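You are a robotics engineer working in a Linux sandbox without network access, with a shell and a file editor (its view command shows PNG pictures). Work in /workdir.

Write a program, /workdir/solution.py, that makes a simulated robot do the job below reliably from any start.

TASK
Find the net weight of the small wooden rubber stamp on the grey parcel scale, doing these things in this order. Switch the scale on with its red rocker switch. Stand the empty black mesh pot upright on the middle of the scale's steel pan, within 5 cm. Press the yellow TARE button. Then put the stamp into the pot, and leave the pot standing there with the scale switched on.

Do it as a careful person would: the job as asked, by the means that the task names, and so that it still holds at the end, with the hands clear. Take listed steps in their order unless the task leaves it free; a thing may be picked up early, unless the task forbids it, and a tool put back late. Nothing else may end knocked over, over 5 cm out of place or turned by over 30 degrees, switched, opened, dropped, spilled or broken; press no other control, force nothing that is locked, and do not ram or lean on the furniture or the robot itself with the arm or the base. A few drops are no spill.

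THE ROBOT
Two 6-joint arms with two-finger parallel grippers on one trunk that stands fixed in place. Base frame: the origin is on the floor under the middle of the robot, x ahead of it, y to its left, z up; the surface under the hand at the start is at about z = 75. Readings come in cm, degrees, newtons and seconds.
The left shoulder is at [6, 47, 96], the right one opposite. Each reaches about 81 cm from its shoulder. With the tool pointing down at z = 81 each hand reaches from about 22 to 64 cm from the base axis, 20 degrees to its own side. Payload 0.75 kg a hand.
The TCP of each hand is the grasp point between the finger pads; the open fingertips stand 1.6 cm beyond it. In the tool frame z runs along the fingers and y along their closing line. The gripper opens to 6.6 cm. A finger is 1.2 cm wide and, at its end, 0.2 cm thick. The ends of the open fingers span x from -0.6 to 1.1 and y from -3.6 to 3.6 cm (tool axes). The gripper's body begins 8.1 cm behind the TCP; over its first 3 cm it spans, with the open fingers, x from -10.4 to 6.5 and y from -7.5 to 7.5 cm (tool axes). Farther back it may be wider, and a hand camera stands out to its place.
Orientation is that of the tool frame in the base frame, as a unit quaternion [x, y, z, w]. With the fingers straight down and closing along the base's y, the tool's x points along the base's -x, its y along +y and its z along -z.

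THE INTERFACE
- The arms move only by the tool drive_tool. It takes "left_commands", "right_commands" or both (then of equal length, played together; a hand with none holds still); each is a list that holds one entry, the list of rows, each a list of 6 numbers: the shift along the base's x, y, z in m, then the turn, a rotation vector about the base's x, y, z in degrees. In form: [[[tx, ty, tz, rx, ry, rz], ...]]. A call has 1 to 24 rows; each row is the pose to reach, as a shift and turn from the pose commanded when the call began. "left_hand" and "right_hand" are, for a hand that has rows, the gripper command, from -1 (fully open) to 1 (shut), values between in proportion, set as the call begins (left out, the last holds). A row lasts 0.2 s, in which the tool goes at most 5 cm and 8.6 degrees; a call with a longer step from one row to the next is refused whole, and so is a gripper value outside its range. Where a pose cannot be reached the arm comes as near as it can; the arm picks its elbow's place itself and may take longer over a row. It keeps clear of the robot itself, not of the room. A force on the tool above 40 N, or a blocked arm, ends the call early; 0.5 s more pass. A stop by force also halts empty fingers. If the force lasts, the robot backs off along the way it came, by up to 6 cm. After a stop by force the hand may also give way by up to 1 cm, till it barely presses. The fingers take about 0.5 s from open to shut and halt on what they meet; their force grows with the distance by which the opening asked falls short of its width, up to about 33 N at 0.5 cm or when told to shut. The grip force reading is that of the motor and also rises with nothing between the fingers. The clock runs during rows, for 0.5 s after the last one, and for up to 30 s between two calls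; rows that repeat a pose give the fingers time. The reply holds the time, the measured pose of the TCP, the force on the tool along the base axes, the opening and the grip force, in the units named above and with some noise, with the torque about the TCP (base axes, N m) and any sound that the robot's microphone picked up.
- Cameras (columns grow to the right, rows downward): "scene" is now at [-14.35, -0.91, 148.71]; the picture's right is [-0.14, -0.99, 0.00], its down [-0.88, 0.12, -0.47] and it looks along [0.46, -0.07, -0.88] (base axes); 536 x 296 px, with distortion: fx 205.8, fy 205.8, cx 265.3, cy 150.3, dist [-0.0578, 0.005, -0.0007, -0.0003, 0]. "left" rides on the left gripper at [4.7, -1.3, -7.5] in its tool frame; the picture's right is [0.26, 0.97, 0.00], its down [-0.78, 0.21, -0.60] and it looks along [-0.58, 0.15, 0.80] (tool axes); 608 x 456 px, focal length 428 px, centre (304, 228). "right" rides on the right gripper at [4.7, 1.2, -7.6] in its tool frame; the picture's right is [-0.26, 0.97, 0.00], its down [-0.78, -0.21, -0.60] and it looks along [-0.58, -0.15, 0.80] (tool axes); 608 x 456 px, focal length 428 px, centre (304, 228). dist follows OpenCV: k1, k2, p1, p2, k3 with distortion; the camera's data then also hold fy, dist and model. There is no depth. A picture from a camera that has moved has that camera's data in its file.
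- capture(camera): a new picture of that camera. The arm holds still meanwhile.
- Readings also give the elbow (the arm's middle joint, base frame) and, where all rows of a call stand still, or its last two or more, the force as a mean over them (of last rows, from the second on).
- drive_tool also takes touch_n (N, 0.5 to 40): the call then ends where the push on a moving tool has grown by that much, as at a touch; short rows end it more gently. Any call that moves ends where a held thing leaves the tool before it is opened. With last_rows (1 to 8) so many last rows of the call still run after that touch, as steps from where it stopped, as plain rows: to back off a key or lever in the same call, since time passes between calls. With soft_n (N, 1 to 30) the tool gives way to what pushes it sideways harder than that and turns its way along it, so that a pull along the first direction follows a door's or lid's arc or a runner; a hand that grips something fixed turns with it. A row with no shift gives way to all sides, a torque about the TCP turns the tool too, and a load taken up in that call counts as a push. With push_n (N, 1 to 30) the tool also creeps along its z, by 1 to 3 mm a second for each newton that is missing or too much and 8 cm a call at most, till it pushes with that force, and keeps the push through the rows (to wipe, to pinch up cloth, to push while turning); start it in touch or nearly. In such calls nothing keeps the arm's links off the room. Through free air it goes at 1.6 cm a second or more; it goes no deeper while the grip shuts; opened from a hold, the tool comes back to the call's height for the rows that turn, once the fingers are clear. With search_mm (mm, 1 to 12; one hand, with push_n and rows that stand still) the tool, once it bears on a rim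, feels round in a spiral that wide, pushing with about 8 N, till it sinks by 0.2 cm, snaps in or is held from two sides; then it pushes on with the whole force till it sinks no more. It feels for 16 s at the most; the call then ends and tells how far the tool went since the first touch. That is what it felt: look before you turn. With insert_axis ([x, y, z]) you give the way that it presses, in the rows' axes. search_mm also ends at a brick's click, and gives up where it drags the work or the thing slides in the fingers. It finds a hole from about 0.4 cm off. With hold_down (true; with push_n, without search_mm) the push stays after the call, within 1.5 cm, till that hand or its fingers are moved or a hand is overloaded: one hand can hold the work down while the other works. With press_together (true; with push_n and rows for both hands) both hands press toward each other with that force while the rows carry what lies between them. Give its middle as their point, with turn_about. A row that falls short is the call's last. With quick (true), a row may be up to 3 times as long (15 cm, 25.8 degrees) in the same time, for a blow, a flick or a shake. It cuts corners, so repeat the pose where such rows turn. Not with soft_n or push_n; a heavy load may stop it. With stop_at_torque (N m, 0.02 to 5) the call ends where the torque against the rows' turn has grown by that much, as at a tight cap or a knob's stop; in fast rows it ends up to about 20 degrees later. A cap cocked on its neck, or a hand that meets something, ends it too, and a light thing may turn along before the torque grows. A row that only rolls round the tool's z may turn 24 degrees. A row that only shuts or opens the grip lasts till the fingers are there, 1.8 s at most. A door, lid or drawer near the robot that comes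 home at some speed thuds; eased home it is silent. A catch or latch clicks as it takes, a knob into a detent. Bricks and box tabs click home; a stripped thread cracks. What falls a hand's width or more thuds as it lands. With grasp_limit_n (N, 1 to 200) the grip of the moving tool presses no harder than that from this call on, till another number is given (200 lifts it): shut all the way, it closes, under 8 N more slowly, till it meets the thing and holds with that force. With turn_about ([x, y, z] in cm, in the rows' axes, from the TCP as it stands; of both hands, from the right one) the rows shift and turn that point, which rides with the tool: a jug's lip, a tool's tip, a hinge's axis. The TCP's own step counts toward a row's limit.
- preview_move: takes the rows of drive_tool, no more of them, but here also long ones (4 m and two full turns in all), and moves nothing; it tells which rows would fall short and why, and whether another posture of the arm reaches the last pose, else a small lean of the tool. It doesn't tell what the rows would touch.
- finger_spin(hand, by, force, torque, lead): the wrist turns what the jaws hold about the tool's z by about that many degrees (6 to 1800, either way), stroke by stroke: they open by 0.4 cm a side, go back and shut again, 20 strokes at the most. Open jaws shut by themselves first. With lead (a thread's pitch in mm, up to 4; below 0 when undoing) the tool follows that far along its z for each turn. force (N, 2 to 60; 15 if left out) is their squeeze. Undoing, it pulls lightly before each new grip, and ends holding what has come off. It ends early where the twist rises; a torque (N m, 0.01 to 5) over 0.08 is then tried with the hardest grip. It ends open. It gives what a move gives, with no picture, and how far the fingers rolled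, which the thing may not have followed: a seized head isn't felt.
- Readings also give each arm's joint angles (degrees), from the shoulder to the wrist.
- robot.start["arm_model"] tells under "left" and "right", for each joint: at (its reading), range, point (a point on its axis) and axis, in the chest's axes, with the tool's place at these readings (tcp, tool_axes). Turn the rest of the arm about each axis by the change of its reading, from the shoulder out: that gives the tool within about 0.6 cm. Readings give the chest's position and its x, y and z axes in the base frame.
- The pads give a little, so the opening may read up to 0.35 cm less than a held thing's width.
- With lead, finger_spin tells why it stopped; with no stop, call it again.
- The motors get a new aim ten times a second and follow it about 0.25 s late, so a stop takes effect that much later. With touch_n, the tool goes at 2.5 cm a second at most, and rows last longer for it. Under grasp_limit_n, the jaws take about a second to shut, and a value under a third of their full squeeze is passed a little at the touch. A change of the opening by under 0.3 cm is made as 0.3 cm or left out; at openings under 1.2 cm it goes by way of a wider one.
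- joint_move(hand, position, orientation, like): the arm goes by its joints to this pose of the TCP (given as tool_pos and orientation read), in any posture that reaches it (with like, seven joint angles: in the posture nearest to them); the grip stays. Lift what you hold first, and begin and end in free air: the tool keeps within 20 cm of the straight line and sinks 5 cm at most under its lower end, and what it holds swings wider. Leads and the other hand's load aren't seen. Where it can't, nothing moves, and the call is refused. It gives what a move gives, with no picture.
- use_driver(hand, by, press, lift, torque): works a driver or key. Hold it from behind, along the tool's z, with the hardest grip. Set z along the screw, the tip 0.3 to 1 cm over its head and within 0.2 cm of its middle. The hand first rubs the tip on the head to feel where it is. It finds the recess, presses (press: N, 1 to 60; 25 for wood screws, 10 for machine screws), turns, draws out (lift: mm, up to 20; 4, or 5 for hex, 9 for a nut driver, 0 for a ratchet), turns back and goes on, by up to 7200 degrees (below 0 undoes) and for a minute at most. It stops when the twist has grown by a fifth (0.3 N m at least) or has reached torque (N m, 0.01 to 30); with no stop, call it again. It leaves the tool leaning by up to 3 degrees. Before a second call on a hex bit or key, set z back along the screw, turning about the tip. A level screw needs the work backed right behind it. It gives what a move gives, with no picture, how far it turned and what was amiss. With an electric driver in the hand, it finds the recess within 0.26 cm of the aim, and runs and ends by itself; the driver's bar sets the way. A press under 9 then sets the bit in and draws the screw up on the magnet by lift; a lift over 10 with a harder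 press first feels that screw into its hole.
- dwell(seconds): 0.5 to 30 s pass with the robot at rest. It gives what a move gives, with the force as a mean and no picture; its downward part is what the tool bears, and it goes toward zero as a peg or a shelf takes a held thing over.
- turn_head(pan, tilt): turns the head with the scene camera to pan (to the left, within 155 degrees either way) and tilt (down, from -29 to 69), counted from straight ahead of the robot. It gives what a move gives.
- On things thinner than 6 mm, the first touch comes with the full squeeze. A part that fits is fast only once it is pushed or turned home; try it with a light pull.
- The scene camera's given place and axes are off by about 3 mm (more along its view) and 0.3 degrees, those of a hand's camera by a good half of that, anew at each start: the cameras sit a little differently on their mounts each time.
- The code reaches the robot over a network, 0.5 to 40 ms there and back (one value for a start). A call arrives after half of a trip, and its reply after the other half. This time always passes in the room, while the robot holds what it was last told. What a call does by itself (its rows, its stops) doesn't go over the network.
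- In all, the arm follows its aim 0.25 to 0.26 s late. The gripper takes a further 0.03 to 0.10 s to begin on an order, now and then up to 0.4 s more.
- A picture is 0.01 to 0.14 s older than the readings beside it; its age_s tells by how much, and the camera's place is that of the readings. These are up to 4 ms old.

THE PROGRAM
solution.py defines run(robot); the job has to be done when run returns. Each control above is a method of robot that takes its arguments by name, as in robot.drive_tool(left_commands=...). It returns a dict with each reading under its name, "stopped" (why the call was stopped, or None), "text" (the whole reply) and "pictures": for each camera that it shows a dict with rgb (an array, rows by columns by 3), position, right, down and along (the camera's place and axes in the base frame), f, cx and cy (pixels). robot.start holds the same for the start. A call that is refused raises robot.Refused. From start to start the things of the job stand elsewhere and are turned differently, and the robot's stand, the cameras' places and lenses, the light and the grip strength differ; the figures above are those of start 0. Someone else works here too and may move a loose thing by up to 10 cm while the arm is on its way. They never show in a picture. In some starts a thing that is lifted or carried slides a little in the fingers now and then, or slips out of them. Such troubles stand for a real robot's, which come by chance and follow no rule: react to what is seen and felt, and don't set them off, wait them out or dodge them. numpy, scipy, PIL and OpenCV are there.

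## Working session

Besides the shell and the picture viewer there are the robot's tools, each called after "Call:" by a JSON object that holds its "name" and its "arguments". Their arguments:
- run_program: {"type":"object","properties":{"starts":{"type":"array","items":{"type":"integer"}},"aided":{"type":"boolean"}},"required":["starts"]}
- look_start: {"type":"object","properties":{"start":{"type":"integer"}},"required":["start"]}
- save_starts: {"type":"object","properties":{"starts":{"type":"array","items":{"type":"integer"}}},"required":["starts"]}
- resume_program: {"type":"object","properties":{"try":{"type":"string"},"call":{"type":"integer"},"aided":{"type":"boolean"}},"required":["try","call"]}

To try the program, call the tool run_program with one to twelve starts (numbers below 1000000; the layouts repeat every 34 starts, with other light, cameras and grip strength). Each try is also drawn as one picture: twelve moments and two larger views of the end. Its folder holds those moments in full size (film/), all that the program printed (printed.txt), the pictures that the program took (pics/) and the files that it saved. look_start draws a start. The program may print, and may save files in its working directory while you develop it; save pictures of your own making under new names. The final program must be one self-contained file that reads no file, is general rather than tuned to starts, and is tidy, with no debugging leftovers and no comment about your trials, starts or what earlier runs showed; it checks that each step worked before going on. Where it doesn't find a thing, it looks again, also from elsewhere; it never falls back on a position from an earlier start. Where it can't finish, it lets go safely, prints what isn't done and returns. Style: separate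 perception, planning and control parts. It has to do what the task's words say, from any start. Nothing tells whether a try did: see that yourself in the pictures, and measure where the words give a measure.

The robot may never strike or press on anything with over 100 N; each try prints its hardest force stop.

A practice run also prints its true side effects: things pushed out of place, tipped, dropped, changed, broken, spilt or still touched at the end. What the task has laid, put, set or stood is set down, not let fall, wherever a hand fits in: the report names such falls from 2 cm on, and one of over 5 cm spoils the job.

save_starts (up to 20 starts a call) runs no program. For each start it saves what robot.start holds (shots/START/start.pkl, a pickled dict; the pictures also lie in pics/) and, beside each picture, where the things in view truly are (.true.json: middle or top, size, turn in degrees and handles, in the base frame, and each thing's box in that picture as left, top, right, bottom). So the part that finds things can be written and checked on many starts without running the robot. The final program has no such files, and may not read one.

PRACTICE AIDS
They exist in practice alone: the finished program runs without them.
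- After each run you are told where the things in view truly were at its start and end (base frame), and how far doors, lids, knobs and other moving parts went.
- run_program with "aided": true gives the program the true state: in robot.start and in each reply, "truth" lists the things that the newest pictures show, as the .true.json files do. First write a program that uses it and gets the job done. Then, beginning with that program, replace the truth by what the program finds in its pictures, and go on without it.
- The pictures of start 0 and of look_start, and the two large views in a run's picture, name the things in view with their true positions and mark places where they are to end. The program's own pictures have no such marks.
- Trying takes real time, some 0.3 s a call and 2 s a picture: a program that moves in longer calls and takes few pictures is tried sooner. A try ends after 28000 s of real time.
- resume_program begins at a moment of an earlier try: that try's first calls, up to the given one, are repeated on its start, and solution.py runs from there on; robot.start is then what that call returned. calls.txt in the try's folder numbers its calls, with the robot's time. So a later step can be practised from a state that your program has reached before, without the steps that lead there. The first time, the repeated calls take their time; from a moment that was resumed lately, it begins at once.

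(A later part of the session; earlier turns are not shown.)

View /workdir/m1.png

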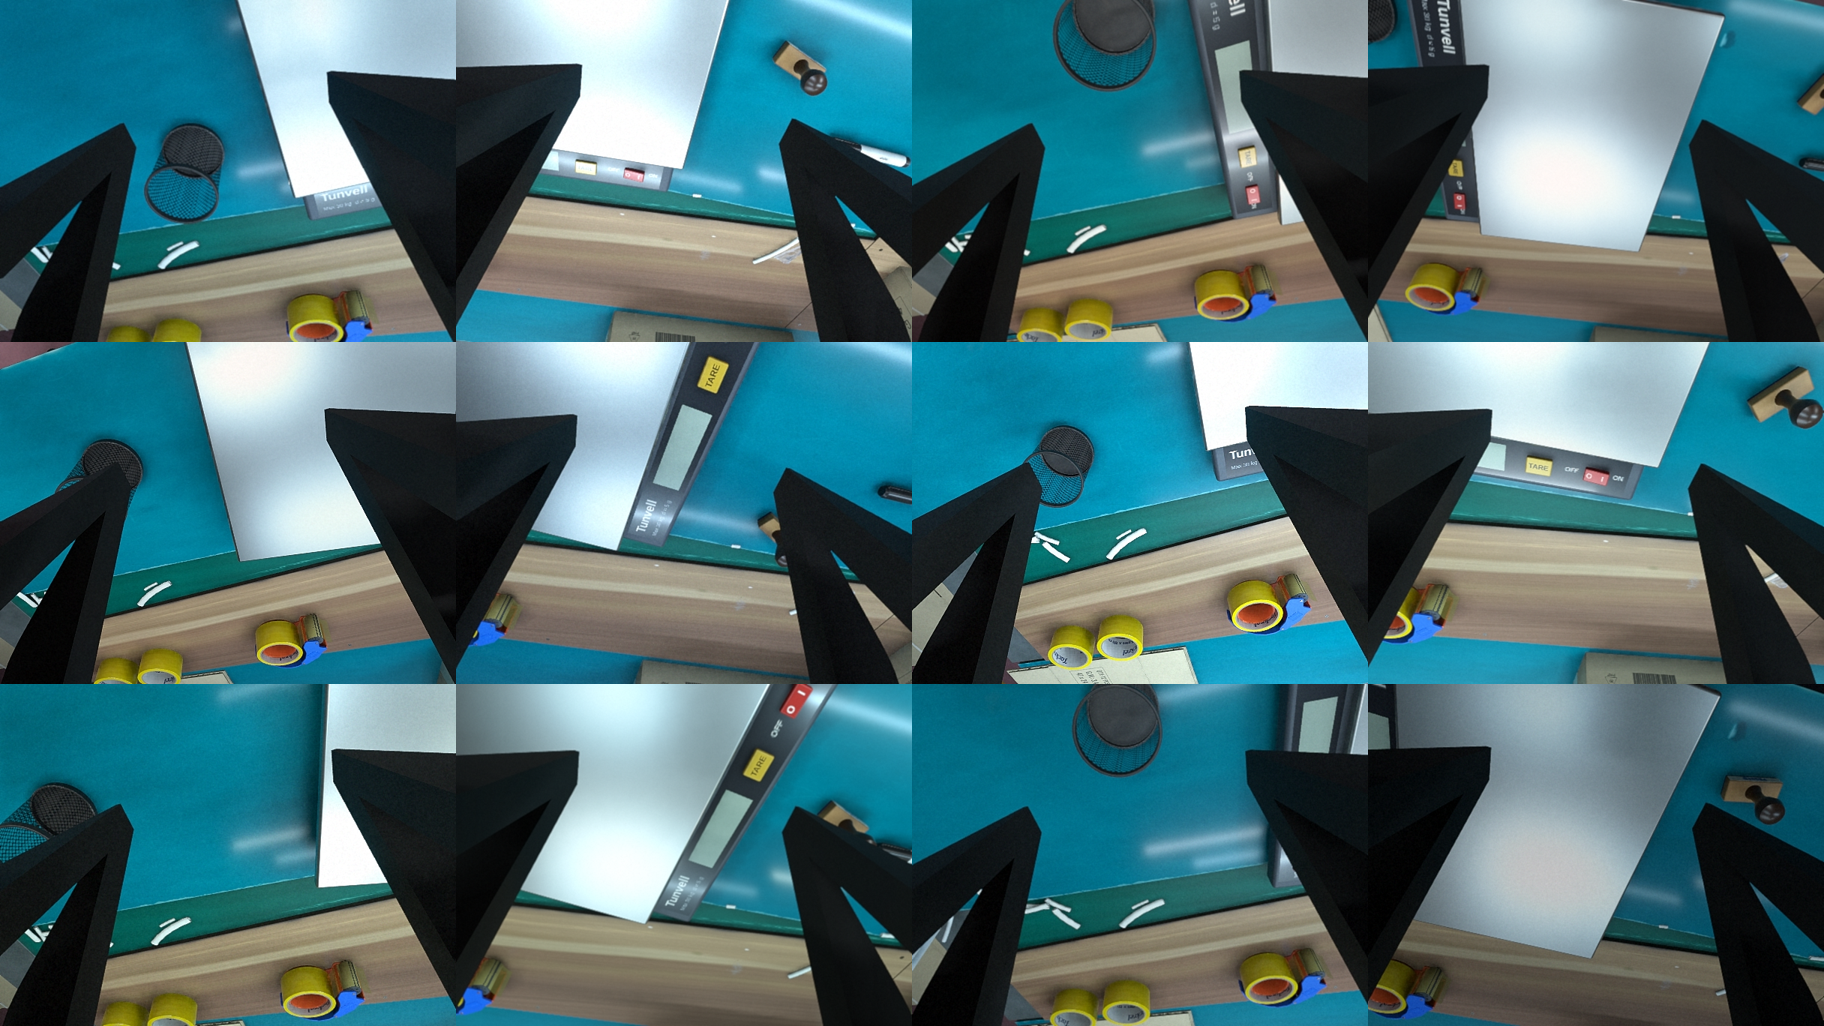

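View /workdir/m3.png

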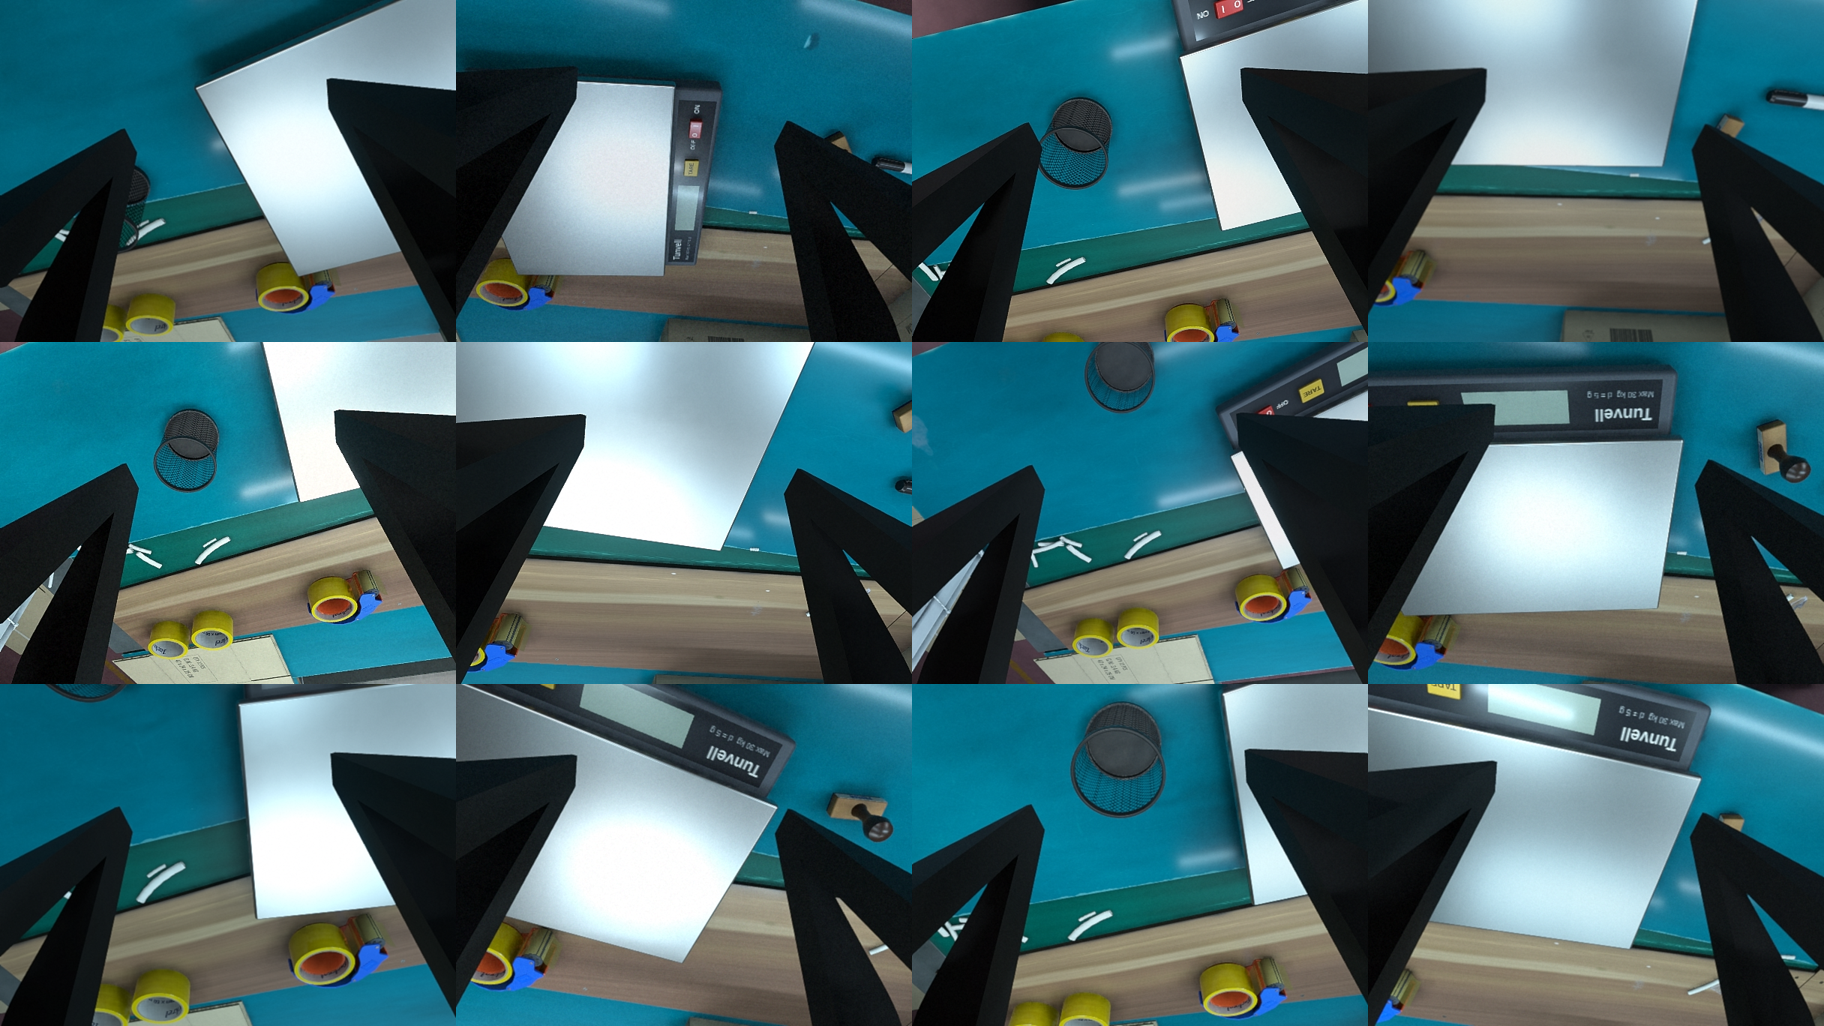

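```bash
cd /workdir; cat > chk.py <<'E'
import json,pickle,numpy as np
def proj(p,P):
    R=np.array([p['right'],p['down'],p['along']]); q=(np.asarray(P)-p['position'])@R.T
    x=q[...,:2]/q[...,2:]
    if 'dist' in p:
        k1,k2,p1,p2,k3=p['dist']; r2=(x**2).sum(-1,keepdims=True); x=x*(1+k1*r2+k2*r2**2)
    return x*p['f']+[p['cx'],p['cy']]
for s in range(24):
    d=pickle.load(open(f'shots/{s}/start.pkl','rb'))
    out=[]
    for c in ['scene','left','right']:
        p=d['pictures'][c]
        for t in json.load(open(f'shots/{s}/pics/000_{c}.true.json'))['things']:
            if 'box' in t and t['name'] in('tare button','scale switch','rubber stamp','pen pot'):
                b=np.array(t['box']); u=proj(p,t['centre'])
                out.append(f"{c[0]}:{t['name'].split()[-1]} {np.round((b[:2]+b[2:])/2-u,0)}")
    print(s,[ (round(d['pictures'][c]['f']),'dist' in d['pictures'][c]) for c in ['scene','left','right']],' '.join(out))
E
python3 chk.py
```

```text
0 [(206, True), (428, False), (428, False)] s:pot [ 2. -0.] s:stamp [2. 1.] l:switch [ -6. -20.] l:button [ -8. -22.] l:stamp [ -9. -25.] r:pot [13. -0.]
1 [(233, True), (428, False), (428, False)] s:switch [ 1. -0.] s:pot [ 2. -0.] s:button [ 2. -1.] s:stamp [1. 1.] l:switch [33.  7.] l:pot [100.  44.] l:button [32.  9.] l:stamp [ -1. -25.] r:switch [  5. -24.] r:pot [-11.   2.] r:button [  4. -24.]
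2 [(239, True), (428, False), (428, False)] s:switch [ 1. -0.] s:pot [1. 0.] s:button [1. 0.] s:stamp [3. 1.] l:button [ 10. -18.] l:stamp [ -7. -23.] r:pot [ -9. -13.]
3 [(253, True), (428, False), (428, False)] s:switch [-1.  1.] s:pot [-1.  1.] s:button [-1.  1.] s:stamp [1. 4.] l:switch [ -3. -18.] l:button [ -3. -15.] l:stamp [-11. -40.] r:pot [11. 14.]
4 [(227, True), (428, False), (428, False)] s:switch [-1. -0.] s:pot [-0. -1.] s:button [-1. -1.] s:stamp [2. 0.] l:switch [2. 4.] l:button [1. 3.] l:stamp [ -6. -10.] r:pot [ 11. -23.]
5 [(229, True), (428, False), (428, False)] s:pot [ 1. -1.] s:stamp [2. 0.] l:stamp [ 6. 12.] r:pot [-3. 10.]
6 [(207, True), (428, False), (428, False)] s:switch [-1.  0.] s:pot [-2.  1.] s:button [-0.  1.] s:stamp [0. 1.] l:switch [13. 17.] l:button [ 7. 15.] l:stamp [-6. 20.] r:pot [16.  3.]
7 [(214, True), (428, False), (428, False)] s:switch [ 0. -1.] s:pot [ 0. -1.] s:button [ 1. -1.] s:stamp [2. 0.] l:button [15.  7.] l:stamp [10.  8.] r:pot [19. 14.]
8 [(234, True), (428, False), (428, False)] s:switch [-1. -1.] s:pot [-1. -1.] s:button [-1. -1.] s:stamp [0. 1.] l:stamp [-9. -9.] r:pot [ 3. 15.]
9 [(239, True), (428, False), (428, False)] s:switch [-2. -0.] s:pot [-1. -1.] s:button [-1. -1.] s:stamp [-1.  2.] l:switch [ 15. -11.] l:button [ 15. -11.] l:stamp [ 19. -29.] r:pot [10. 31.]
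10 [(233, True), (428, False), (428, False)] s:pot [-1.  0.] s:stamp [1. 2.] l:switch [-15. -16.] l:button [-16. -21.] l:stamp [-11. -17.] r:pot [13. 33.]
11 [(237, True), (428, False), (428, False)] s:pot [-0. -0.] s:button [-2. -0.] s:stamp [ 1. -0.] l:stamp [-34.   7.] r:switch [-20.  13.] r:pot [-14.   2.] r:button [-21.  14.]
12 [(225, True), (428, False), (428, False)] s:pot [-0.  2.] s:button [0. 1.] s:stamp [1. 3.] l:switch [ -2. -20.] l:button [ -1. -19.] l:stamp [-13. -51.] r:pot [-21. -14.]
13 [(234, True), (428, False), (428, False)] s:switch [-2.  2.] s:pot [-1.  1.] s:button [-3.  2.] s:stamp [-2.  3.] l:stamp [ 19. -57.] r:switch [-18.  47.] r:pot [-21.  27.]
14 [(216, True), (428, False), (428, False)] s:switch [-0.  1.] s:pot [1. 1.] s:button [0. 1.] s:stamp [1. 2.] l:stamp [-74. -23.] r:pot [  5. -11.]
15 [(270, True), (428, False), (428, False)] s:switch [ 1. -1.] s:pot [ 1. -1.] s:button [ 1. -0.] s:stamp [4. 2.] l:button [ 4. -3.] l:stamp [ 14. -21.] r:switch [ 17. -13.] r:pot [ 6. 13.] r:button [ 15. -10.]
16 [(226, True), (428, False), (428, False)] s:switch [-1. -1.] s:pot [-1. -2.] s:button [-1. -1.] s:stamp [ 1. -0.] l:button [25. 46.] l:stamp [-1. 14.] r:pot [-36.  92.]
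17 [(225, True), (428, False), (428, False)] s:switch [1. 1.] s:pot [1. 1.] s:button [1. 1.] s:stamp [1. 3.] l:button [ 6. 16.] l:stamp [-10. -20.] r:pot [-9. -2.]
18 [(225, True), (428, False), (428, False)] s:switch [-1. -0.] s:pot [-0. -1.] s:button [-1.  0.] s:stamp [-1.  1.] l:stamp [-14. -65.] r:switch [-0. 19.] r:pot [ 2. 21.] r:button [-4. 19.]
19 [(210, True), (428, False), (428, False)] s:pot [-1.  0.] s:stamp [ 1. -1.] l:switch [-9.  4.] l:button [-8. -0.] l:stamp [-14.  10.] r:pot [ 26. -14.]
20 [(226, True), (428, False), (428, False)] s:pot [-1. -1.] s:stamp [0. 1.] r:pot [14. 16.]
21 [(243, True), (428, False), (428, False)] s:switch [ 1. -1.] s:pot [ 1. -0.] s:button [ 1. -1.] s:stamp [3. 1.] l:stamp [  5. -45.] r:pot [-12.  15.] r:button [-2. -5.]
22 [(265, True), (428, False), (428, False)] s:switch [-1. -0.] s:pot [-1. -1.] s:button [-2.  1.] s:stamp [0. 2.] l:stamp [ 7. -0.] r:switch [-15.  26.] r:pot [-16.  39.] r:button [-21.  28.]
23 [(238, True), (428, False), (428, False)] s:pot [0. 1.] s:button [0. 2.] s:stamp [3. 3.] l:switch [-12. -24.] l:button [ -2. -18.] r:switch [14. -4.] r:pot [18.  5.] r:button [12. -5.]
```

```bash
mkdir -p /workdir/dev && cd /workdir && cat > dev/xlib.py <<'E'
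import numpy as np, pickle, json
from scipy.spatial.transform import Rotation as Rot
SH={'left':np.array([6.,47,96]),'right':np.array([6.,-47,96])}
DOWN=np.diag([-1.,1,-1])
def tool_R(side,p,tilt,roll=0):
    d=np.asarray(p)-SH[side]; az=np.arctan2(d[1],d[0])
    return Rot.from_euler('z',az).as_matrix()@Rot.from_euler('y',-tilt,degrees=True).as_matrix()@DOWN@Rot.from_euler('z',roll,degrees=True).as_matrix()
class X:
    def __init__(s,robot):
        s.r=robot; s.last=robot.start; s.log=[('start',robot.start)]; s.truth={}
        s.upd(robot.start)
    def upd(s,o):
        for t in o.get('truth',[]) or []:
            if 'centre' in t or t['name']=='scale platter': s.truth[t['name']]=t
    def call(s,name,tag='',**k):
        o=getattr(s.r,name)(**k); s.upd(o)
        if 'left_tool_pos' in o: s.last=o
        s.log.append((name+':'+tag,o)); return o
    def pose(s,h):
        return np.array(s.last[h+'_tool_pos']),Rot.from_quat(s.last[h+'_orientation']).as_matrix()
    def show(s,h,tag=''):
        o=s.last; print(tag,h,o['time'],o[h+'_tool_pos'],'F',o[h+'_wrist_force'],'op',o[h+'_opening'],o[h+'_grasp_force'],o['stopped'],o.get('sound'),[k for k in o['pictures']] if 'pictures' in o else '')
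    def move(s,h,p,R=None,grip=None,step=3.,hold=1,**k):
        p0,R0=s.pose(h); d=np.asarray(p)-p0
        w=np.zeros(3) if R is None else Rot.from_matrix(R@R0.T).as_rotvec(degrees=True)
        n=int(min(24-hold,max(1,np.ceil(max(np.linalg.norm(d)/step,np.linalg.norm(w)/7)))))
        rows=[list(np.r_[d/100,w]*min(1,(i+1)/n)) for i in range(n+hold)]
        a={h+'_commands':[rows]}
        if grip is not None: a[h+'_hand']=grip
        o=s.call('drive_tool',**a,**k)
        p1,R1=s.pose(h)
        s.show(h,'move err %s ang %.1f'%(np.round(p1-p,2),0 if R is None else np.degrees(Rot.from_matrix(R@R1.T).magnitude())))
        return o
    def cap(s,c,tag=''):
        return s.call('capture',tag,camera=c)
    def save(s):
        pickle.dump(s.log,open('log.pkl','wb'))
E
cat > dev/e1.py <<'E'
def run(robot):
    x=X(robot)
    try:
        go(x)
    finally:
        x.save()
def go(x):
    print(x.r.start.get('truth'))
    x.move('left',[28,40,105],tool_R('left',[28,40,105],0))
    print(x.last['text'])
    x.move('right',[28,-40,105],tool_R('right',[28,-40,105],0))
    x.call('turn_head',pan=0,tilt=50)
    print(x.last['text'], x.last.keys())
    o=x.cap('scene'); print(o['text'],o.keys())
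    T=x.truth
    sw=np.array(T['scale switch']['centre']); yaw=np.radians(T['scale platter']['yaw']); u=np.array([np.cos(yaw),np.sin(yaw),0])
    h='left' if sw[1]>0 else 'right'
    R=tool_R(h,sw,10)
    for dz in (20,12,8,5):
        x.move(h,sw+[0,0,dz],R,grip=1 if dz<20 else -1); x.cap(h,'sw%d'%dz)
    tg=sw+u*0.8+[0,0,3.5]
    x.move(h,tg,R);x.move(h,tg,R); x.cap(h,'sw3')
    for i in range(14):
        o=x.move(h,x.pose(h)[0]+[0,0,-0.3],None)
        if 'sound' in o['text'] or 'click' in o['text']: print(o['text']); break
        if o['stopped']: print(o['text']); break
    x.cap(h,'pressed'); print(x.truth['scale switch'])
    x.move(h,sw+[0,0,10],R); x.cap(h,'after')
    x.move(h,sw+[0,0,15]-8*u,R,grip=-1); x.cap(h,'after')
    x.cap('scene')
    if h=='right':
        x.move('right',[28,-40,105],tool_R('right',[28,-40,105],0))
    st=np.array(T['rubber stamp']['centre'])
    R=tool_R('left',st,0)
    x.move('left',st+[0,0,22],R,grip=-1); x.cap('left','st')
    for dz in (14,9,6):
        x.move('left',st+[0,0,dz],R); x.cap('left','st')
    x.move('left',st+[0,0,12],R)
    R=tool_R('left',st,30)
    x.move('left',st+[0,0,3]-R[:,2]*9,R); x.cap('left','st')
    x.move('left',st+[0,0,3]-R[:,2]*4,R); x.cap('left','st')
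    x.move('left',st+[0,0,22],tool_R('left',st,0))
    pt=np.array(T['pen pot']['centre'])
    R=tool_R('right',pt,0)
    for dz in (22,14,9):
        x.move('right',pt+[0,0,dz],R,grip=-1); x.cap('right','pot')
    x.move('right',pt+[0,0,9]+R[:,1]*3.9,R); x.cap('right','pot')
    x.move('right',pt+[0,0,22],R)
E
cat dev/xlib.py dev/e1.py > solution.py
```

```text
(no output)
```

Call:
{"name": "run_program", "arguments": {"starts": [4], "aided": true}}

```text
start 4: the program ran to its end; ended at 39 s after 49 calls; force stops 0; side effects: none; picture: runs/004_start4/film.png
truly, at the start (base frame, cm): scale switch middle [31.1, 23.5, 79.5], turned to -8.0 degrees (shut -8.0, open 8.0); pen pot middle [42.3, -39.7, 79.9], turned -93.0 degrees; scale platter top [41.3, 5.4, 80.8], turned 172.0 degrees; tare button middle [37.5, 22.5, 79.5], slid to -0.0 (shut 0.0, open 0.3); rubber stamp middle [42.6, 36.8, 78.7], turned -108.0 degrees; pen pot top [42.3, -39.7, 75.4], turned -93.0 degrees; parcel scale middle [41.7, 8.4, 77.9], turned 172.0 degrees; sleeve snippet middle [60.8, 28.6, 75.1], turned -90.0 degrees
truly, at the end (base frame, cm): scale switch middle [31.0, 23.5, 79.5], turned to 8.0 degrees (shut -8.0, open 8.0); pen pot middle [42.3, -39.7, 79.9], turned -93.0 degrees; scale platter top [41.3, 5.4, 80.8], turned 172.0 degrees; tare button middle [37.5, 22.5, 79.5], slid to -0.0 (shut 0.0, open 0.3); rubber stamp middle [42.6, 36.8, 78.7], turned -108.0 degrees; pen pot top [42.3, -39.7, 75.4], turned -93.0 degrees; marker pen middle [45.0, 50.0, 75.9], turned -90.0 degrees; sleeve snippet middle [60.8, 28.6, 75.1], turned -90.0 degrees; sleeve offcut middle [63.5, -49.6, 74.7], turned -90.0 degrees; sleeve offcut middle [66.3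, -35.6, 74.5], turned -90.0 degrees; sleeve offcut middle [63.0, -53.9, 74.7], turned -90.0 degrees; sleeve offcut middle [63.2, -54.8, 75.0], turned -89.0 degrees; parcel scale middle [41.7, 8.4, 77.9], turned 172.0 degrees; sleeve offcut middle [68.5, -35.9, 74.7], turned -90.0 degrees; sleeve snippet middle [60.5, 57.0, 75.2], turned -90.0 degrees; sleeve offcut middle [67.1, -49.4, 74.7], turned -90.0 degrees
truly, parts that move: scale switch turns from -8 (shut) to 8 (open) degrees: -8 at the start, -8 to 8 on the way, 8 at the end; tare button slides from 0 (shut) to 3 (open) mm: -0 at the start, -0 to -0 on the way, -0 at the end
rasp_force: 25.8
left_joint angles: [44.1, 10.4, 0.0, 130.4, -0.5, 29.3, 1.5]
left_elbow: [14.1, 39.2, 124.4]
right_tool_pos: [28.19, -40.03, 105.35]
right_orientation: [-0.153, 0.988, 0.009, -0.001]
right_wrist_force: [10.5, 5.3, 5.1]
right_wrist_torque: [0.01, -0.4, -0.05]
right_opening: 6.6
right_grasp_force: 0.0
right_joint angles: [16.6, -24.0, 0.0, 114.9, 1.0, 89.0, -1.1]
right_elbow: [-0.51, -48.87, 125.8]
left joints allow a turn about the tool's z of: [170.0, -170.0]
chest position: [-0.01, -0.0, 95.99]
chest axes: [[1.0, 0.0, 0.0], [0.0, 1.0, 0.0], [0.0, 0.0, 1.0]]
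head pan, tilt: [-0.1, 49.9]
heard: click
{'name': 'scale switch', 'centre': [31.0, 23.5, 79.5], 'moves': 'turns', 'axis': [-0.14, -0.99, 0.0], 'pivot': [31.0, 23.5, 79.4], 'now': 8.0, 'shut_open': [-8.0, 8.0]}
move err [-0.51  0.41 -1.56] ang 2.2 left 19.4 [30.59, 23.91, 87.94] F [-0.5, -0.8, -10.2] op 0.0 25.5 None None []
move err [ 0.26 -0.22  0.97] ang 1.5 left 20.9 [39.28, 22.17, 95.47] F [-11.6, 8.0, -3.5] op 6.57 0.1 None None []
move err [ 0.03 -0.36 -0.78] ang 1.3 left 22.8 [42.63, 36.44, 99.92] F [-4.5, 0.4, -6.8] op 6.57 0.1 None None []
move err [0.13 0.07 1.28] ang 1.8 left 24.1 [42.73, 36.87, 93.98] F [0.8, -1.1, 5.4] op 6.57 0.1 None None []
move err [ 0.08  0.06 -0.07] ang 0.2 left 25.5 [42.68, 36.86, 87.63] F [2.0, -0.8, 6.6] op 6.57 0.1 None None []
move err [-0.08  0.1   0.04] ang 0.3 left 26.4 [42.52, 36.9, 84.74] F [1.9, -1.5, 6.8] op 6.57 0.1 None None []
move err [-0.46  0.22 -1.74] ang 2.7 left 27.5 [42.14, 37.02, 88.96] F [1.2, 0.4, -8.8] op 6.57 0.0 None None []
move err [ 0.38 -0.13  0.87] ang 1.0 left 29.2 [38.65, 37.88, 90.36] F [13.2, -4.4, -2.7] op 6.57 0.0 None None []
move err [-0.37  0.06  0.49] ang 1.1 left 30.3 [40.3, 37.4, 85.65] F [-10.6, 1.6, 5.4] op 6.57 0.0 None None []
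move err [ 0.24 -0.06 -0.04] ang 0.5 left 32.3 [42.84, 36.74, 100.66] F [-14.7, 3.1, -6.4] op 6.57 0.2 None None []
move err [-0.57  0.04 -0.05] ang 0.8 right 34.0 [41.73, -39.66, 101.85] F [-12.6, -2.0, -3.6] op 6.6 0.1 None None []
move err [0.37 0.16 0.49] ang 1.2 right 35.3 [42.67, -39.54, 94.39] F [2.5, 0.6, 7.2] op 6.6 0.1 None None []
move err [ 0.11 -0.09 -0.04] ang 0.5 right 36.5 [42.41, -39.79, 88.86] F [2.6, 1.0, 6.7] op 6.6 0.0 None None []
move err [-0.07 -0.28 -0.12] ang 0.1 right 37.6 [41.46, -36.16, 88.78] F [0.1, -0.5, 4.1] op 6.6 0.1 None None []
move err [-0.11  0.29 -1.48] ang 2.4 right 39.3 [42.19, -39.41, 100.42] F [-0.9, 0.6, -8.2] op 6.6 0.0 None None []
```

```bash
cd /workdir; ls runs/004_start4 runs/004_start4/pics | head -70; grep -v "^left_\|^right_\|^chest\|^head" runs/004_start4/printed.txt | cut -c1-260 | head -40
```

```text
runs/004_start4:
calls.txt
film
film.png
log.pkl
pics
printed.txt
solution.py

runs/004_start4/pics:
000_left.json
000_left.png
000_right.json
000_right.png
000_scene.json
000_scene.png
005_scene.json
005_scene.png
007_left.json
007_left.png
009_left.json
009_left.png
011_left.json
011_left.png
014_left.json
014_left.png
017_left.json
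017_left.png
024_left.json
024_left.png
026_left.json
026_left.png
028_left.json
028_left.png
029_scene.json
029_scene.png
031_left.json
031_left.png
033_left.json
033_left.png
035_left.json
035_left.png
038_left.json
038_left.png
041_left.json
041_left.png
043_left.json
043_left.png
047_right.json
047_right.png
049_right.json
049_right.png
051_right.json
051_right.png
054_right.json
054_right.png
[{'name': 'scale switch', 'centre': [31.1, 23.5, 79.5], 'moves': 'turns', 'axis': [-0.14, -0.99, 0.0], 'pivot': [31.0, 23.5, 79.4], 'now': -8.0, 'shut_open': [-8.0, 8.0]}, {'name': 'pen pot', 'centre': [42.3, -39.7, 79.9], 'size': [8.0, 8.0, 9.8], 'yaw': -93.0
move err [ 0.19 -0.12  0.32] ang 1.0 left 2.7 [28.19, 39.88, 105.32] F [11.0, -5.3, 2.6] op 6.6 0.1 None None []
time: 2.7
left joints allow a turn about the tool's z of: [170.0, -170.0]
move err [ 0.19 -0.02  0.35] ang 1.0 right 5.2 [28.19, -40.02, 105.35] F [10.9, 5.8, 4.6] op 6.6 0.0 None None []
time: 6.3
taken dict_keys(['stopped', 'text', 'taken', 'truth', 'pictures'])
move err [-0.63  0.52  0.13] ang 0.7 left 8.2 [30.47, 24.02, 99.63] F [-7.4, 7.6, -2.2] op 6.6 0.0 None None []
move err [ 0.4  -0.3   0.37] ang 0.7 left 9.5 [31.5, 23.2, 91.87] F [0.6, -0.3, 6.5] op 0.0 26.0 None None []
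move err [-0.04  0.04  0.05] ang 0.5 left 10.7 [31.06, 23.54, 87.55] F [1.6, 0.0, 6.9] op 0.0 26.3 None None []
move err [ 0.07 -0.06  0.02] ang 0.2 left 11.8 [31.17, 23.44, 84.52] F [-0.5, 1.8, 5.4] op 0.0 25.3 None None []
move err [ 0.03 -0.1   0.04] ang 0.1 left 12.7 [30.34, 23.51, 83.04] F [2.8, -0.5, 6.9] op 0.0 25.7 None None []
move err [ 0.03 -0.07 -0.04] ang 0.2 left 13.6 [30.34, 23.54, 82.96] F [1.2, -1.9, 6.2] op 0.0 25.9 None None []
move err [-0.06  0.03  0.  ] ang 0.0 left 14.5 [30.28, 23.57, 82.66] F [1.6, -1.3, 6.6] op 0.0 25.9 None None []
move err [-0.02  0.04  0.01] ang 0.0 left 15.4 [30.26, 23.61, 82.37] F [1.2, -1.6, 7.0] op 0.0 26.0 None None []
move err [ 0.   -0.02 -0.  ] ang 0.0 left 16.3 [30.26, 23.59, 82.07] F [2.1, -0.6, 6.8] op 0.0 25.7 None None []
move err [ 0.02 -0.01  0.11] ang 0.0 left 17.2 [30.28, 23.58, 81.88] F [0.6, -1.5, 10.4] op 0.0 25.7 None None []
move err [-0.02  0.02 -0.06] ang 0.0 left 18.1 [30.26, 23.6, 81.52] F [2.2, -1.8, 8.9] op 0.0 25.8 None None []
time: 18.1
left joints allow a turn about the tool's z of: [170.0, -170.0]
heard: click
{'name': 'scale switch', 'centre': [31.0, 23.5, 79.5], 'moves': 'turns', 'axis': [-0.14, -0.99, 0.0], 'pivot': [31.0, 23.5, 79.4], 'now': 8.0, 'shut_open': [-8.0, 8.0]}
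move err [-0.51  0.41 -1.56] ang 2.2 left 19.4 [30.59, 23.91, 87.94] F [-0.5, -0.8, -10.2] op 0.0 25.5 None None []
move err [ 0.26 -0.22  0.97] ang 1.5 left 20.9 [39.28, 22.17, 95.47] F [-11.6, 8.0, -3.5] op 6.57 0.1 None None []
move err [ 0.03 -0.36 -0.78] ang 1.3 left 22.8 [42.63, 36.44, 99.92] F [-4.5, 0.4, -6.8] op 6.57 0.1 None None []
move err [0.13 0.07 1.28] ang 1.8 left 24.1 [42.73, 36.87, 93.98] F [0.8, -1.1, 5.4] op 6.57 0.1 None None []
move err [ 0.08  0.06 -0.07] ang 0.2 left 25.5 [42.68, 36.86, 87.63] F [2.0, -0.8, 6.6] op 6.57 0.1 None None []
move err [-0.08  0.1   0.04] ang 0.3 left 26.4 [42.52, 36.9, 84.74] F [1.9, -1.5, 6.8] op 6.57 0.1 None None []
move err [-0.46  0.22 -1.74] ang 2.7 left 27.5 [42.14, 37.02, 88.96] F [1.2, 0.4, -8.8] op 6.57 0.0 None None []
move err [ 0.38 -0.13  0.87] ang 1.0 left 29.2 [38.65, 37.88, 90.36] F [13.2, -4.4, -2.7] op 6.57 0.0 None None []
move err [-0.37  0.06  0.49] ang 1.1 left 30.3 [40.3, 37.4, 85.65] F [-10.6, 1.6, 5.4] op 6.57 0.0 None None []
move err [ 0.24 -0.06 -0.04] ang 0.5 left 32.3 [42.84, 36.74, 100.66] F [-14.7, 3.1, -6.4] op 6.57 0.2 None None []
move err [-0.57  0.04 -0.05] ang 0.8 right 34.0 [41.73, -39.66, 101.85] F [-12.6, -2.0, -3.6] op 6.6 0.1 None None []
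move err [0.37 0.16 0.49] ang 1.2 right 35.3 [42.67, -39.54, 94.39] F [2.5, 0.6, 7.2] op 6.6 0.1 None None []
move err [ 0.11 -0.09 -0.04] ang 0.5 right 36.5 [42.41, -39.79, 88.86] F [2.6, 1.0, 6.7] op 6.6 0.0 None None []
move err [-0.07 -0.28 -0.12] ang 0.1 right 37.6 [41.46, -36.16, 88.78] F [0.1, -0.5, 4.1] op 6.6 0.1 None None []
move err [-0.11  0.29 -1.48] ang 2.4 right 39.3 [42.19, -39.41, 100.42] F [-0.9, 0.6, -8.2] op 6.6 0.0 None None []
```

View /workdir/runs/004_start4/film.png

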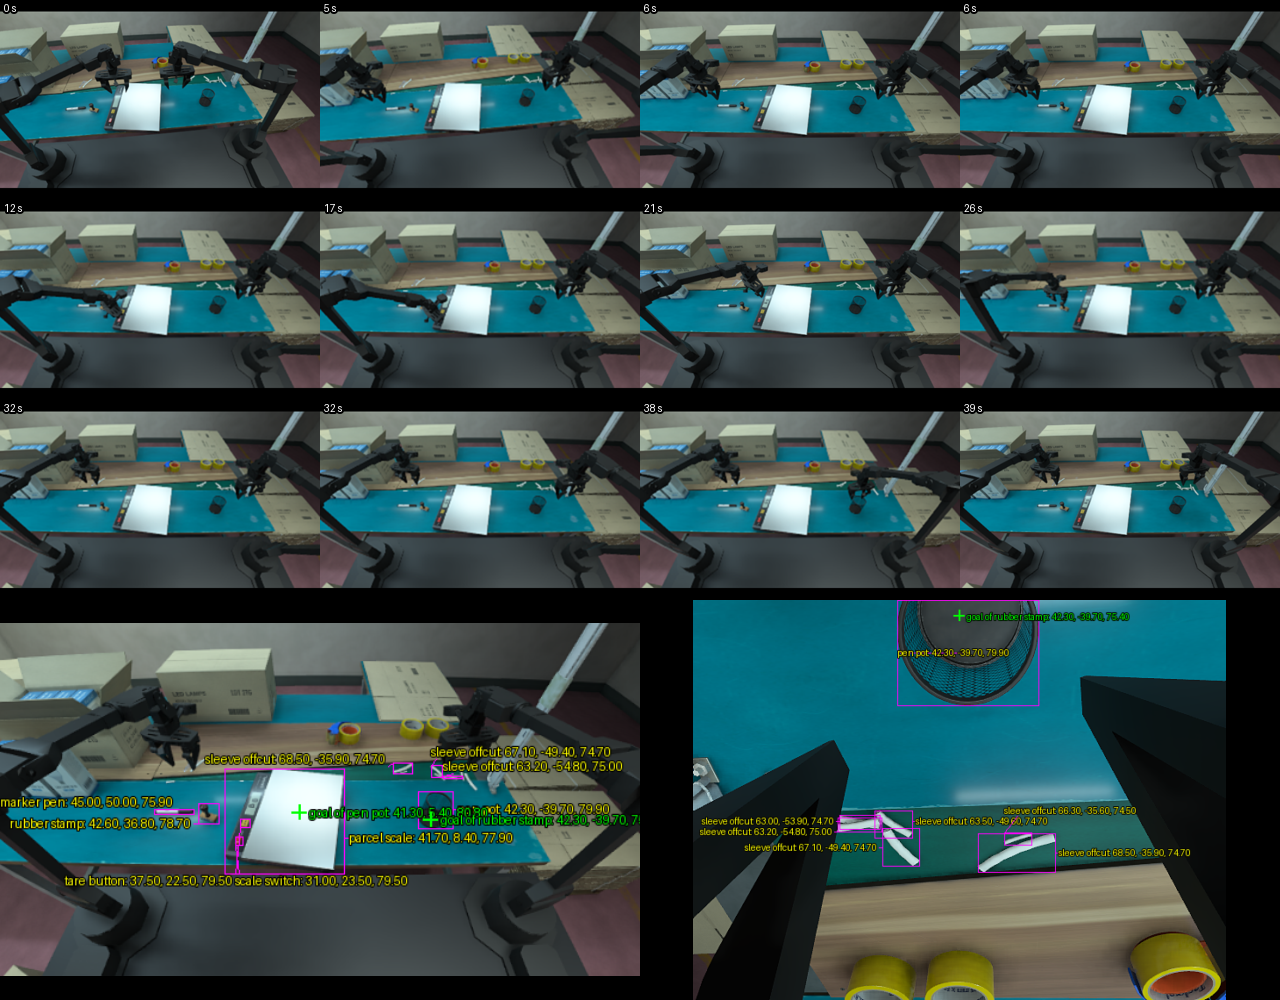

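```bash
cd /workdir; cat > dev/mont.py <<'E'
import sys
from PIL import Image, ImageDraw
def mont(files,out,cols=3,scale=1.0):
    ims=[Image.open(f).convert('RGB') for f in files]
    w=int(max(i.width for i in ims)*scale);h=int(max(i.height for i in ims)*scale)
    W=Image.new('RGB',(w*cols,h*((len(ims)+cols-1)//cols)))
    for k,(i,f) in enumerate(zip(ims,files)):
        i=i.resize((int(i.width*scale),int(i.height*scale)),Image.LANCZOS); ImageDraw.Draw(i).text((2,2),'/'.join(f.split('/')[-3:]).replace('pics/',''),fill=(255,0,255))
        W.paste(i,((k%cols)*w,(k//cols)*h))
    W.save(out)
if __name__=='__main__':
    mont(sys.argv[4:],sys.argv[1],int(sys.argv[2]),float(sys.argv[3]))
E
P=runs/004_start4/pics; python3 dev/mont.py m0.png 3 0.9 $P/0{07,09,11,17,26,28}_left.png;  python3 dev/mont.py m1.png 3 0.9 $P/0{33,35,38,41,43}_left.png $P/0{49,51,54}_right.png $P/029_scene.png
```

```text
(no output)
```

View /workdir/m0.png

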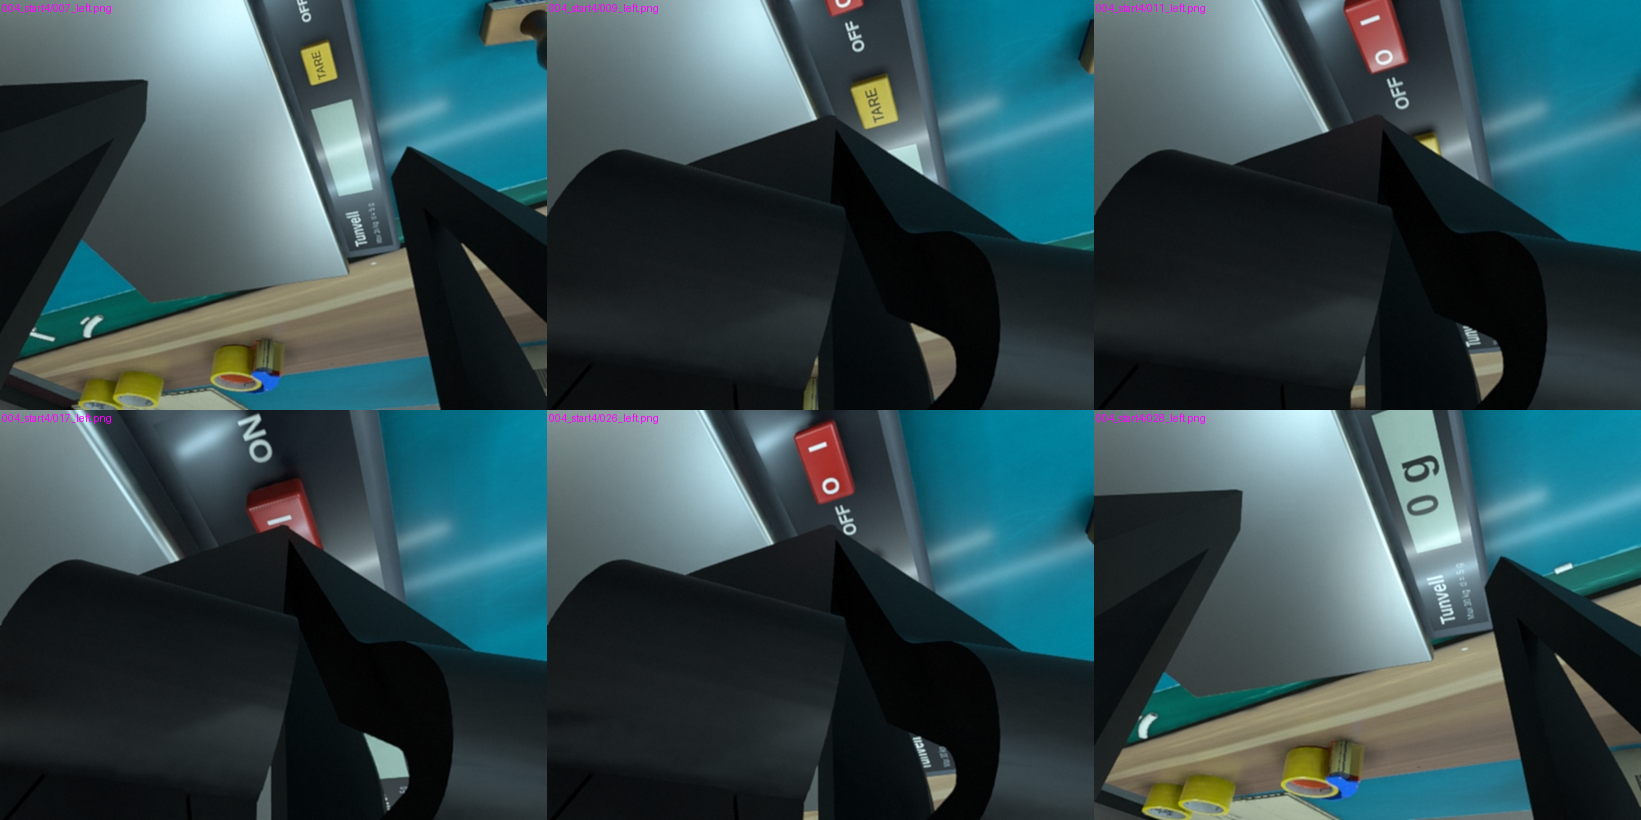

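View /workdir/m1.png

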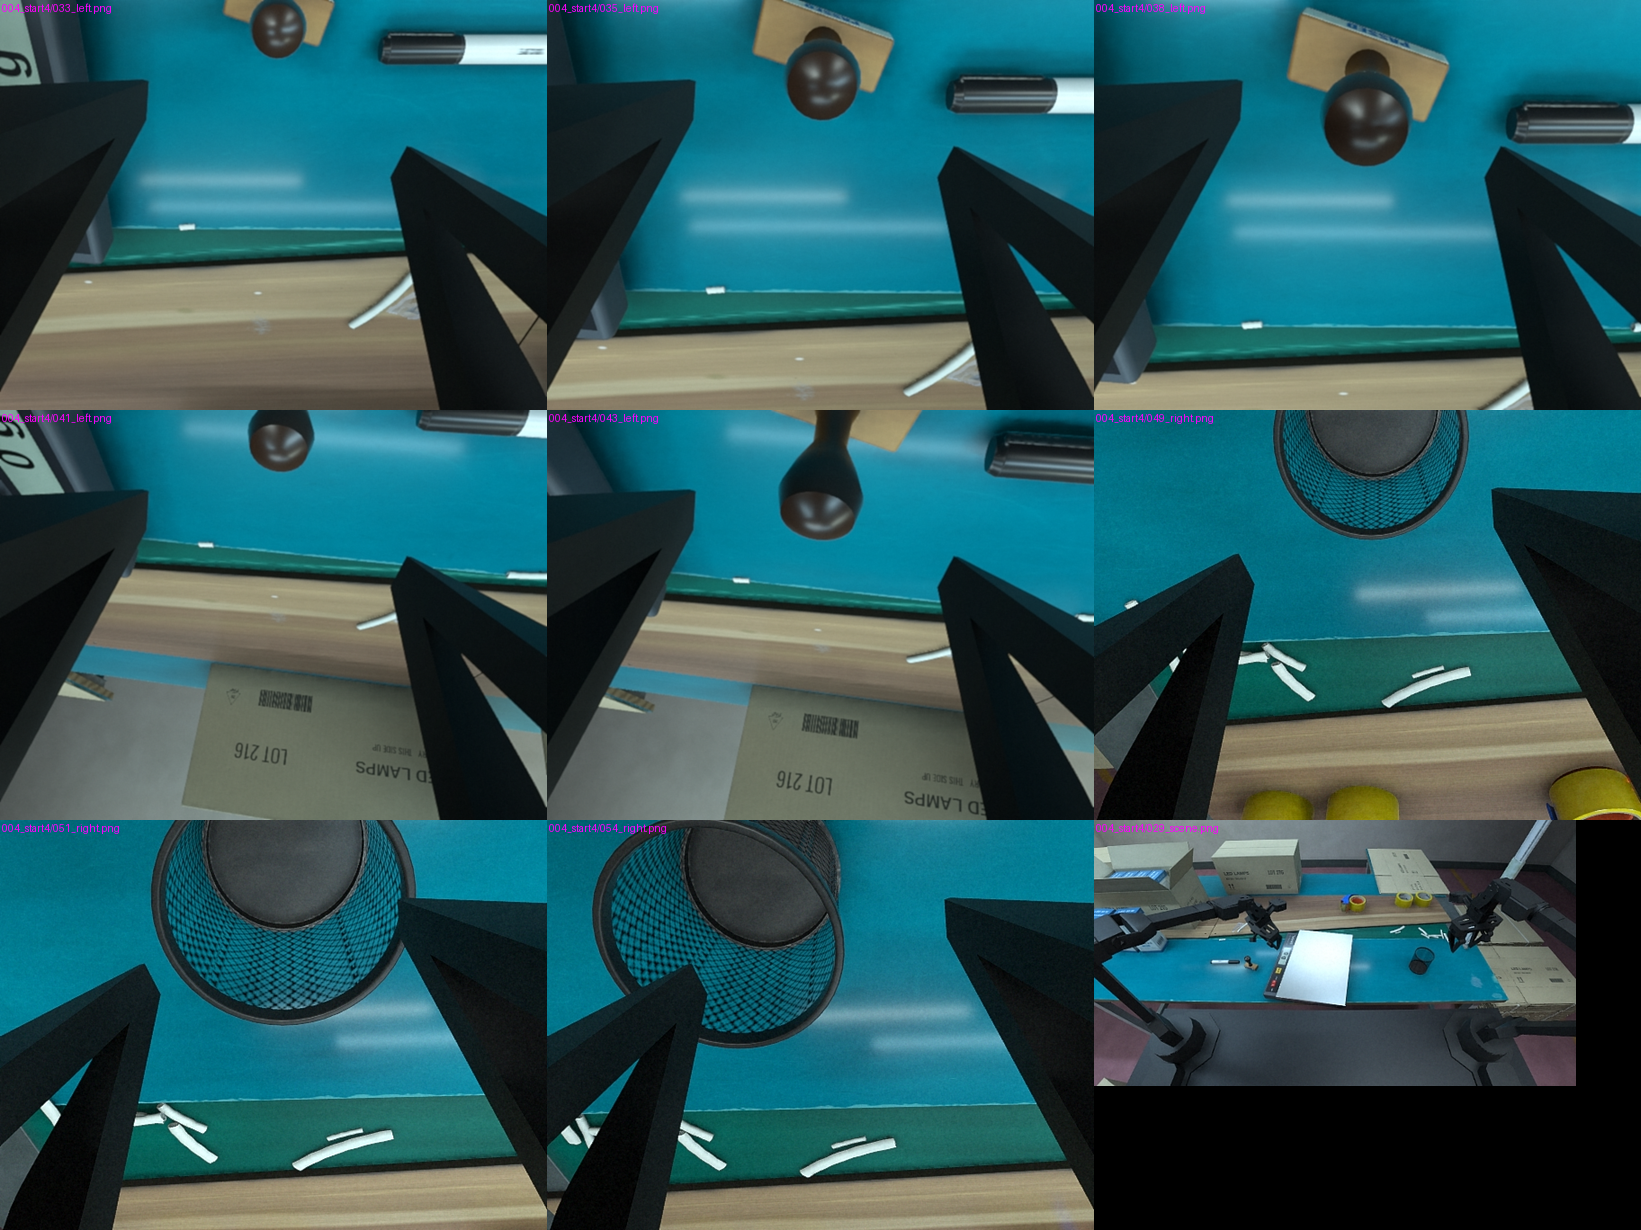

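```bash
cd /workdir
cat > dev/e2.py <<'E'
def run(robot):
    x=X(robot)
    try:
        go(x)
    finally:
        x.save()
def go(x):
    T=x.truth
    x.move('right',[28,-40,105],tool_R('right',[28,-40,105],0))
    c=np.array(T['scale platter']['top']); yaw=np.radians(T['scale platter']['yaw']); u=np.array([np.cos(yaw),np.sin(yaw),0]); v=np.array([-u[1],u[0],0])
    sw=c+12.7*u-16.35*v-[0,0,1.3]; bt=c+6.25*u-16.35*v-[0,0,1.3]
    def turn(h,p,tilt,r0,r1):
        for r in np.linspace(r0,r1,int(abs(r1-r0)/100)+2)[1:]: x.move(h,p,tool_R(h,p,tilt,r))
    def fingers(h):
        p=c+[-2,0,7]+np.array([0,4 if h=='left' else -4,0])
        x.move(h,p+[0,0,12],tool_R(h,p,-10)); x.move(h,p,tool_R(h,p,-10))
        for g in (-1,-0.6,-0.2,0.1,0.4,0.7,1):
            x.move(h,x.pose(h)[0],None,grip=g,hold=3); x.cap(h,'fing')
        x.move(h,p+[0,0,15],None,grip=-1)
    fingers('left')
    h='left'
    for tilt,dz,back in ((0,22,10),(-25,20,-3),(-25,12,-2),(0,10,3),(0,5,0)):
        d=(bt-SH[h])*[1,1,0]; d/=np.linalg.norm(d)
        p=bt+[0,0,dz]-back*d
        x.move(h,p,tool_R(h,p,tilt)); x.cap(h,'panel')
    p=bt+[0,0,16]; x.move(h,p,tool_R(h,p,0)); turn(h,p,15,0,160)
    for tilt,dz in ((15,16),(30,14),(30,8)):
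        p=bt+[0,0,dz]; x.move(h,p,tool_R(h,p,tilt,160)); x.cap(h,'panel')
    st=np.array(T['rubber stamp']['centre'])
    x.move(h,bt+[0,0,18],tool_R(h,p,15,160))
    for tilt,dz in ((15,18),(15,8),(30,12),(30,6)):
        p=st+[0,0,dz]; x.move(h,p,tool_R(h,p,tilt,160)); x.cap(h,'stamp')
    p=st+[0,0,16]; x.move(h,p,tool_R(h,p,0,160)); turn(h,p,0,160,0)
    d=(st-SH[h])*[1,1,0]; d/=np.linalg.norm(d)
    for tilt,dz,back in ((0,8,6),(20,3,8),(35,1,7)):
        p=st+[0,0,dz]-back*d; x.move(h,p,tool_R(h,p,tilt)); x.cap(h,'stamp')
    x.move('left',[28,40,105],tool_R('left',[28,40,105],0))
    fingers('right')
    h='right'
    pt=np.array(T['pen pot']['centre'])
    d=(pt-SH[h])*[1,1,0]; d/=np.linalg.norm(d)
    for tilt,dz,back in ((0,20,12),(-25,16,0),(0,10,8),(25,6,14)):
        p=pt+[0,0,dz]-back*d; x.move(h,p,tool_R(h,p,tilt)); x.cap(h,'pot')
    p=pt+[0,0,18]; x.move(h,p,tool_R(h,p,0)); turn(h,p,15,0,160)
    for tilt,dz in ((15,18),(15,10),(30,10)):
        p=pt+[0,0,dz]; x.move(h,p,tool_R(h,p,tilt,160)); x.cap(h,'pot')
    print(x.last['text'])
E
cat dev/xlib.py dev/e2.py > solution.py
```

```text
(no output)
```

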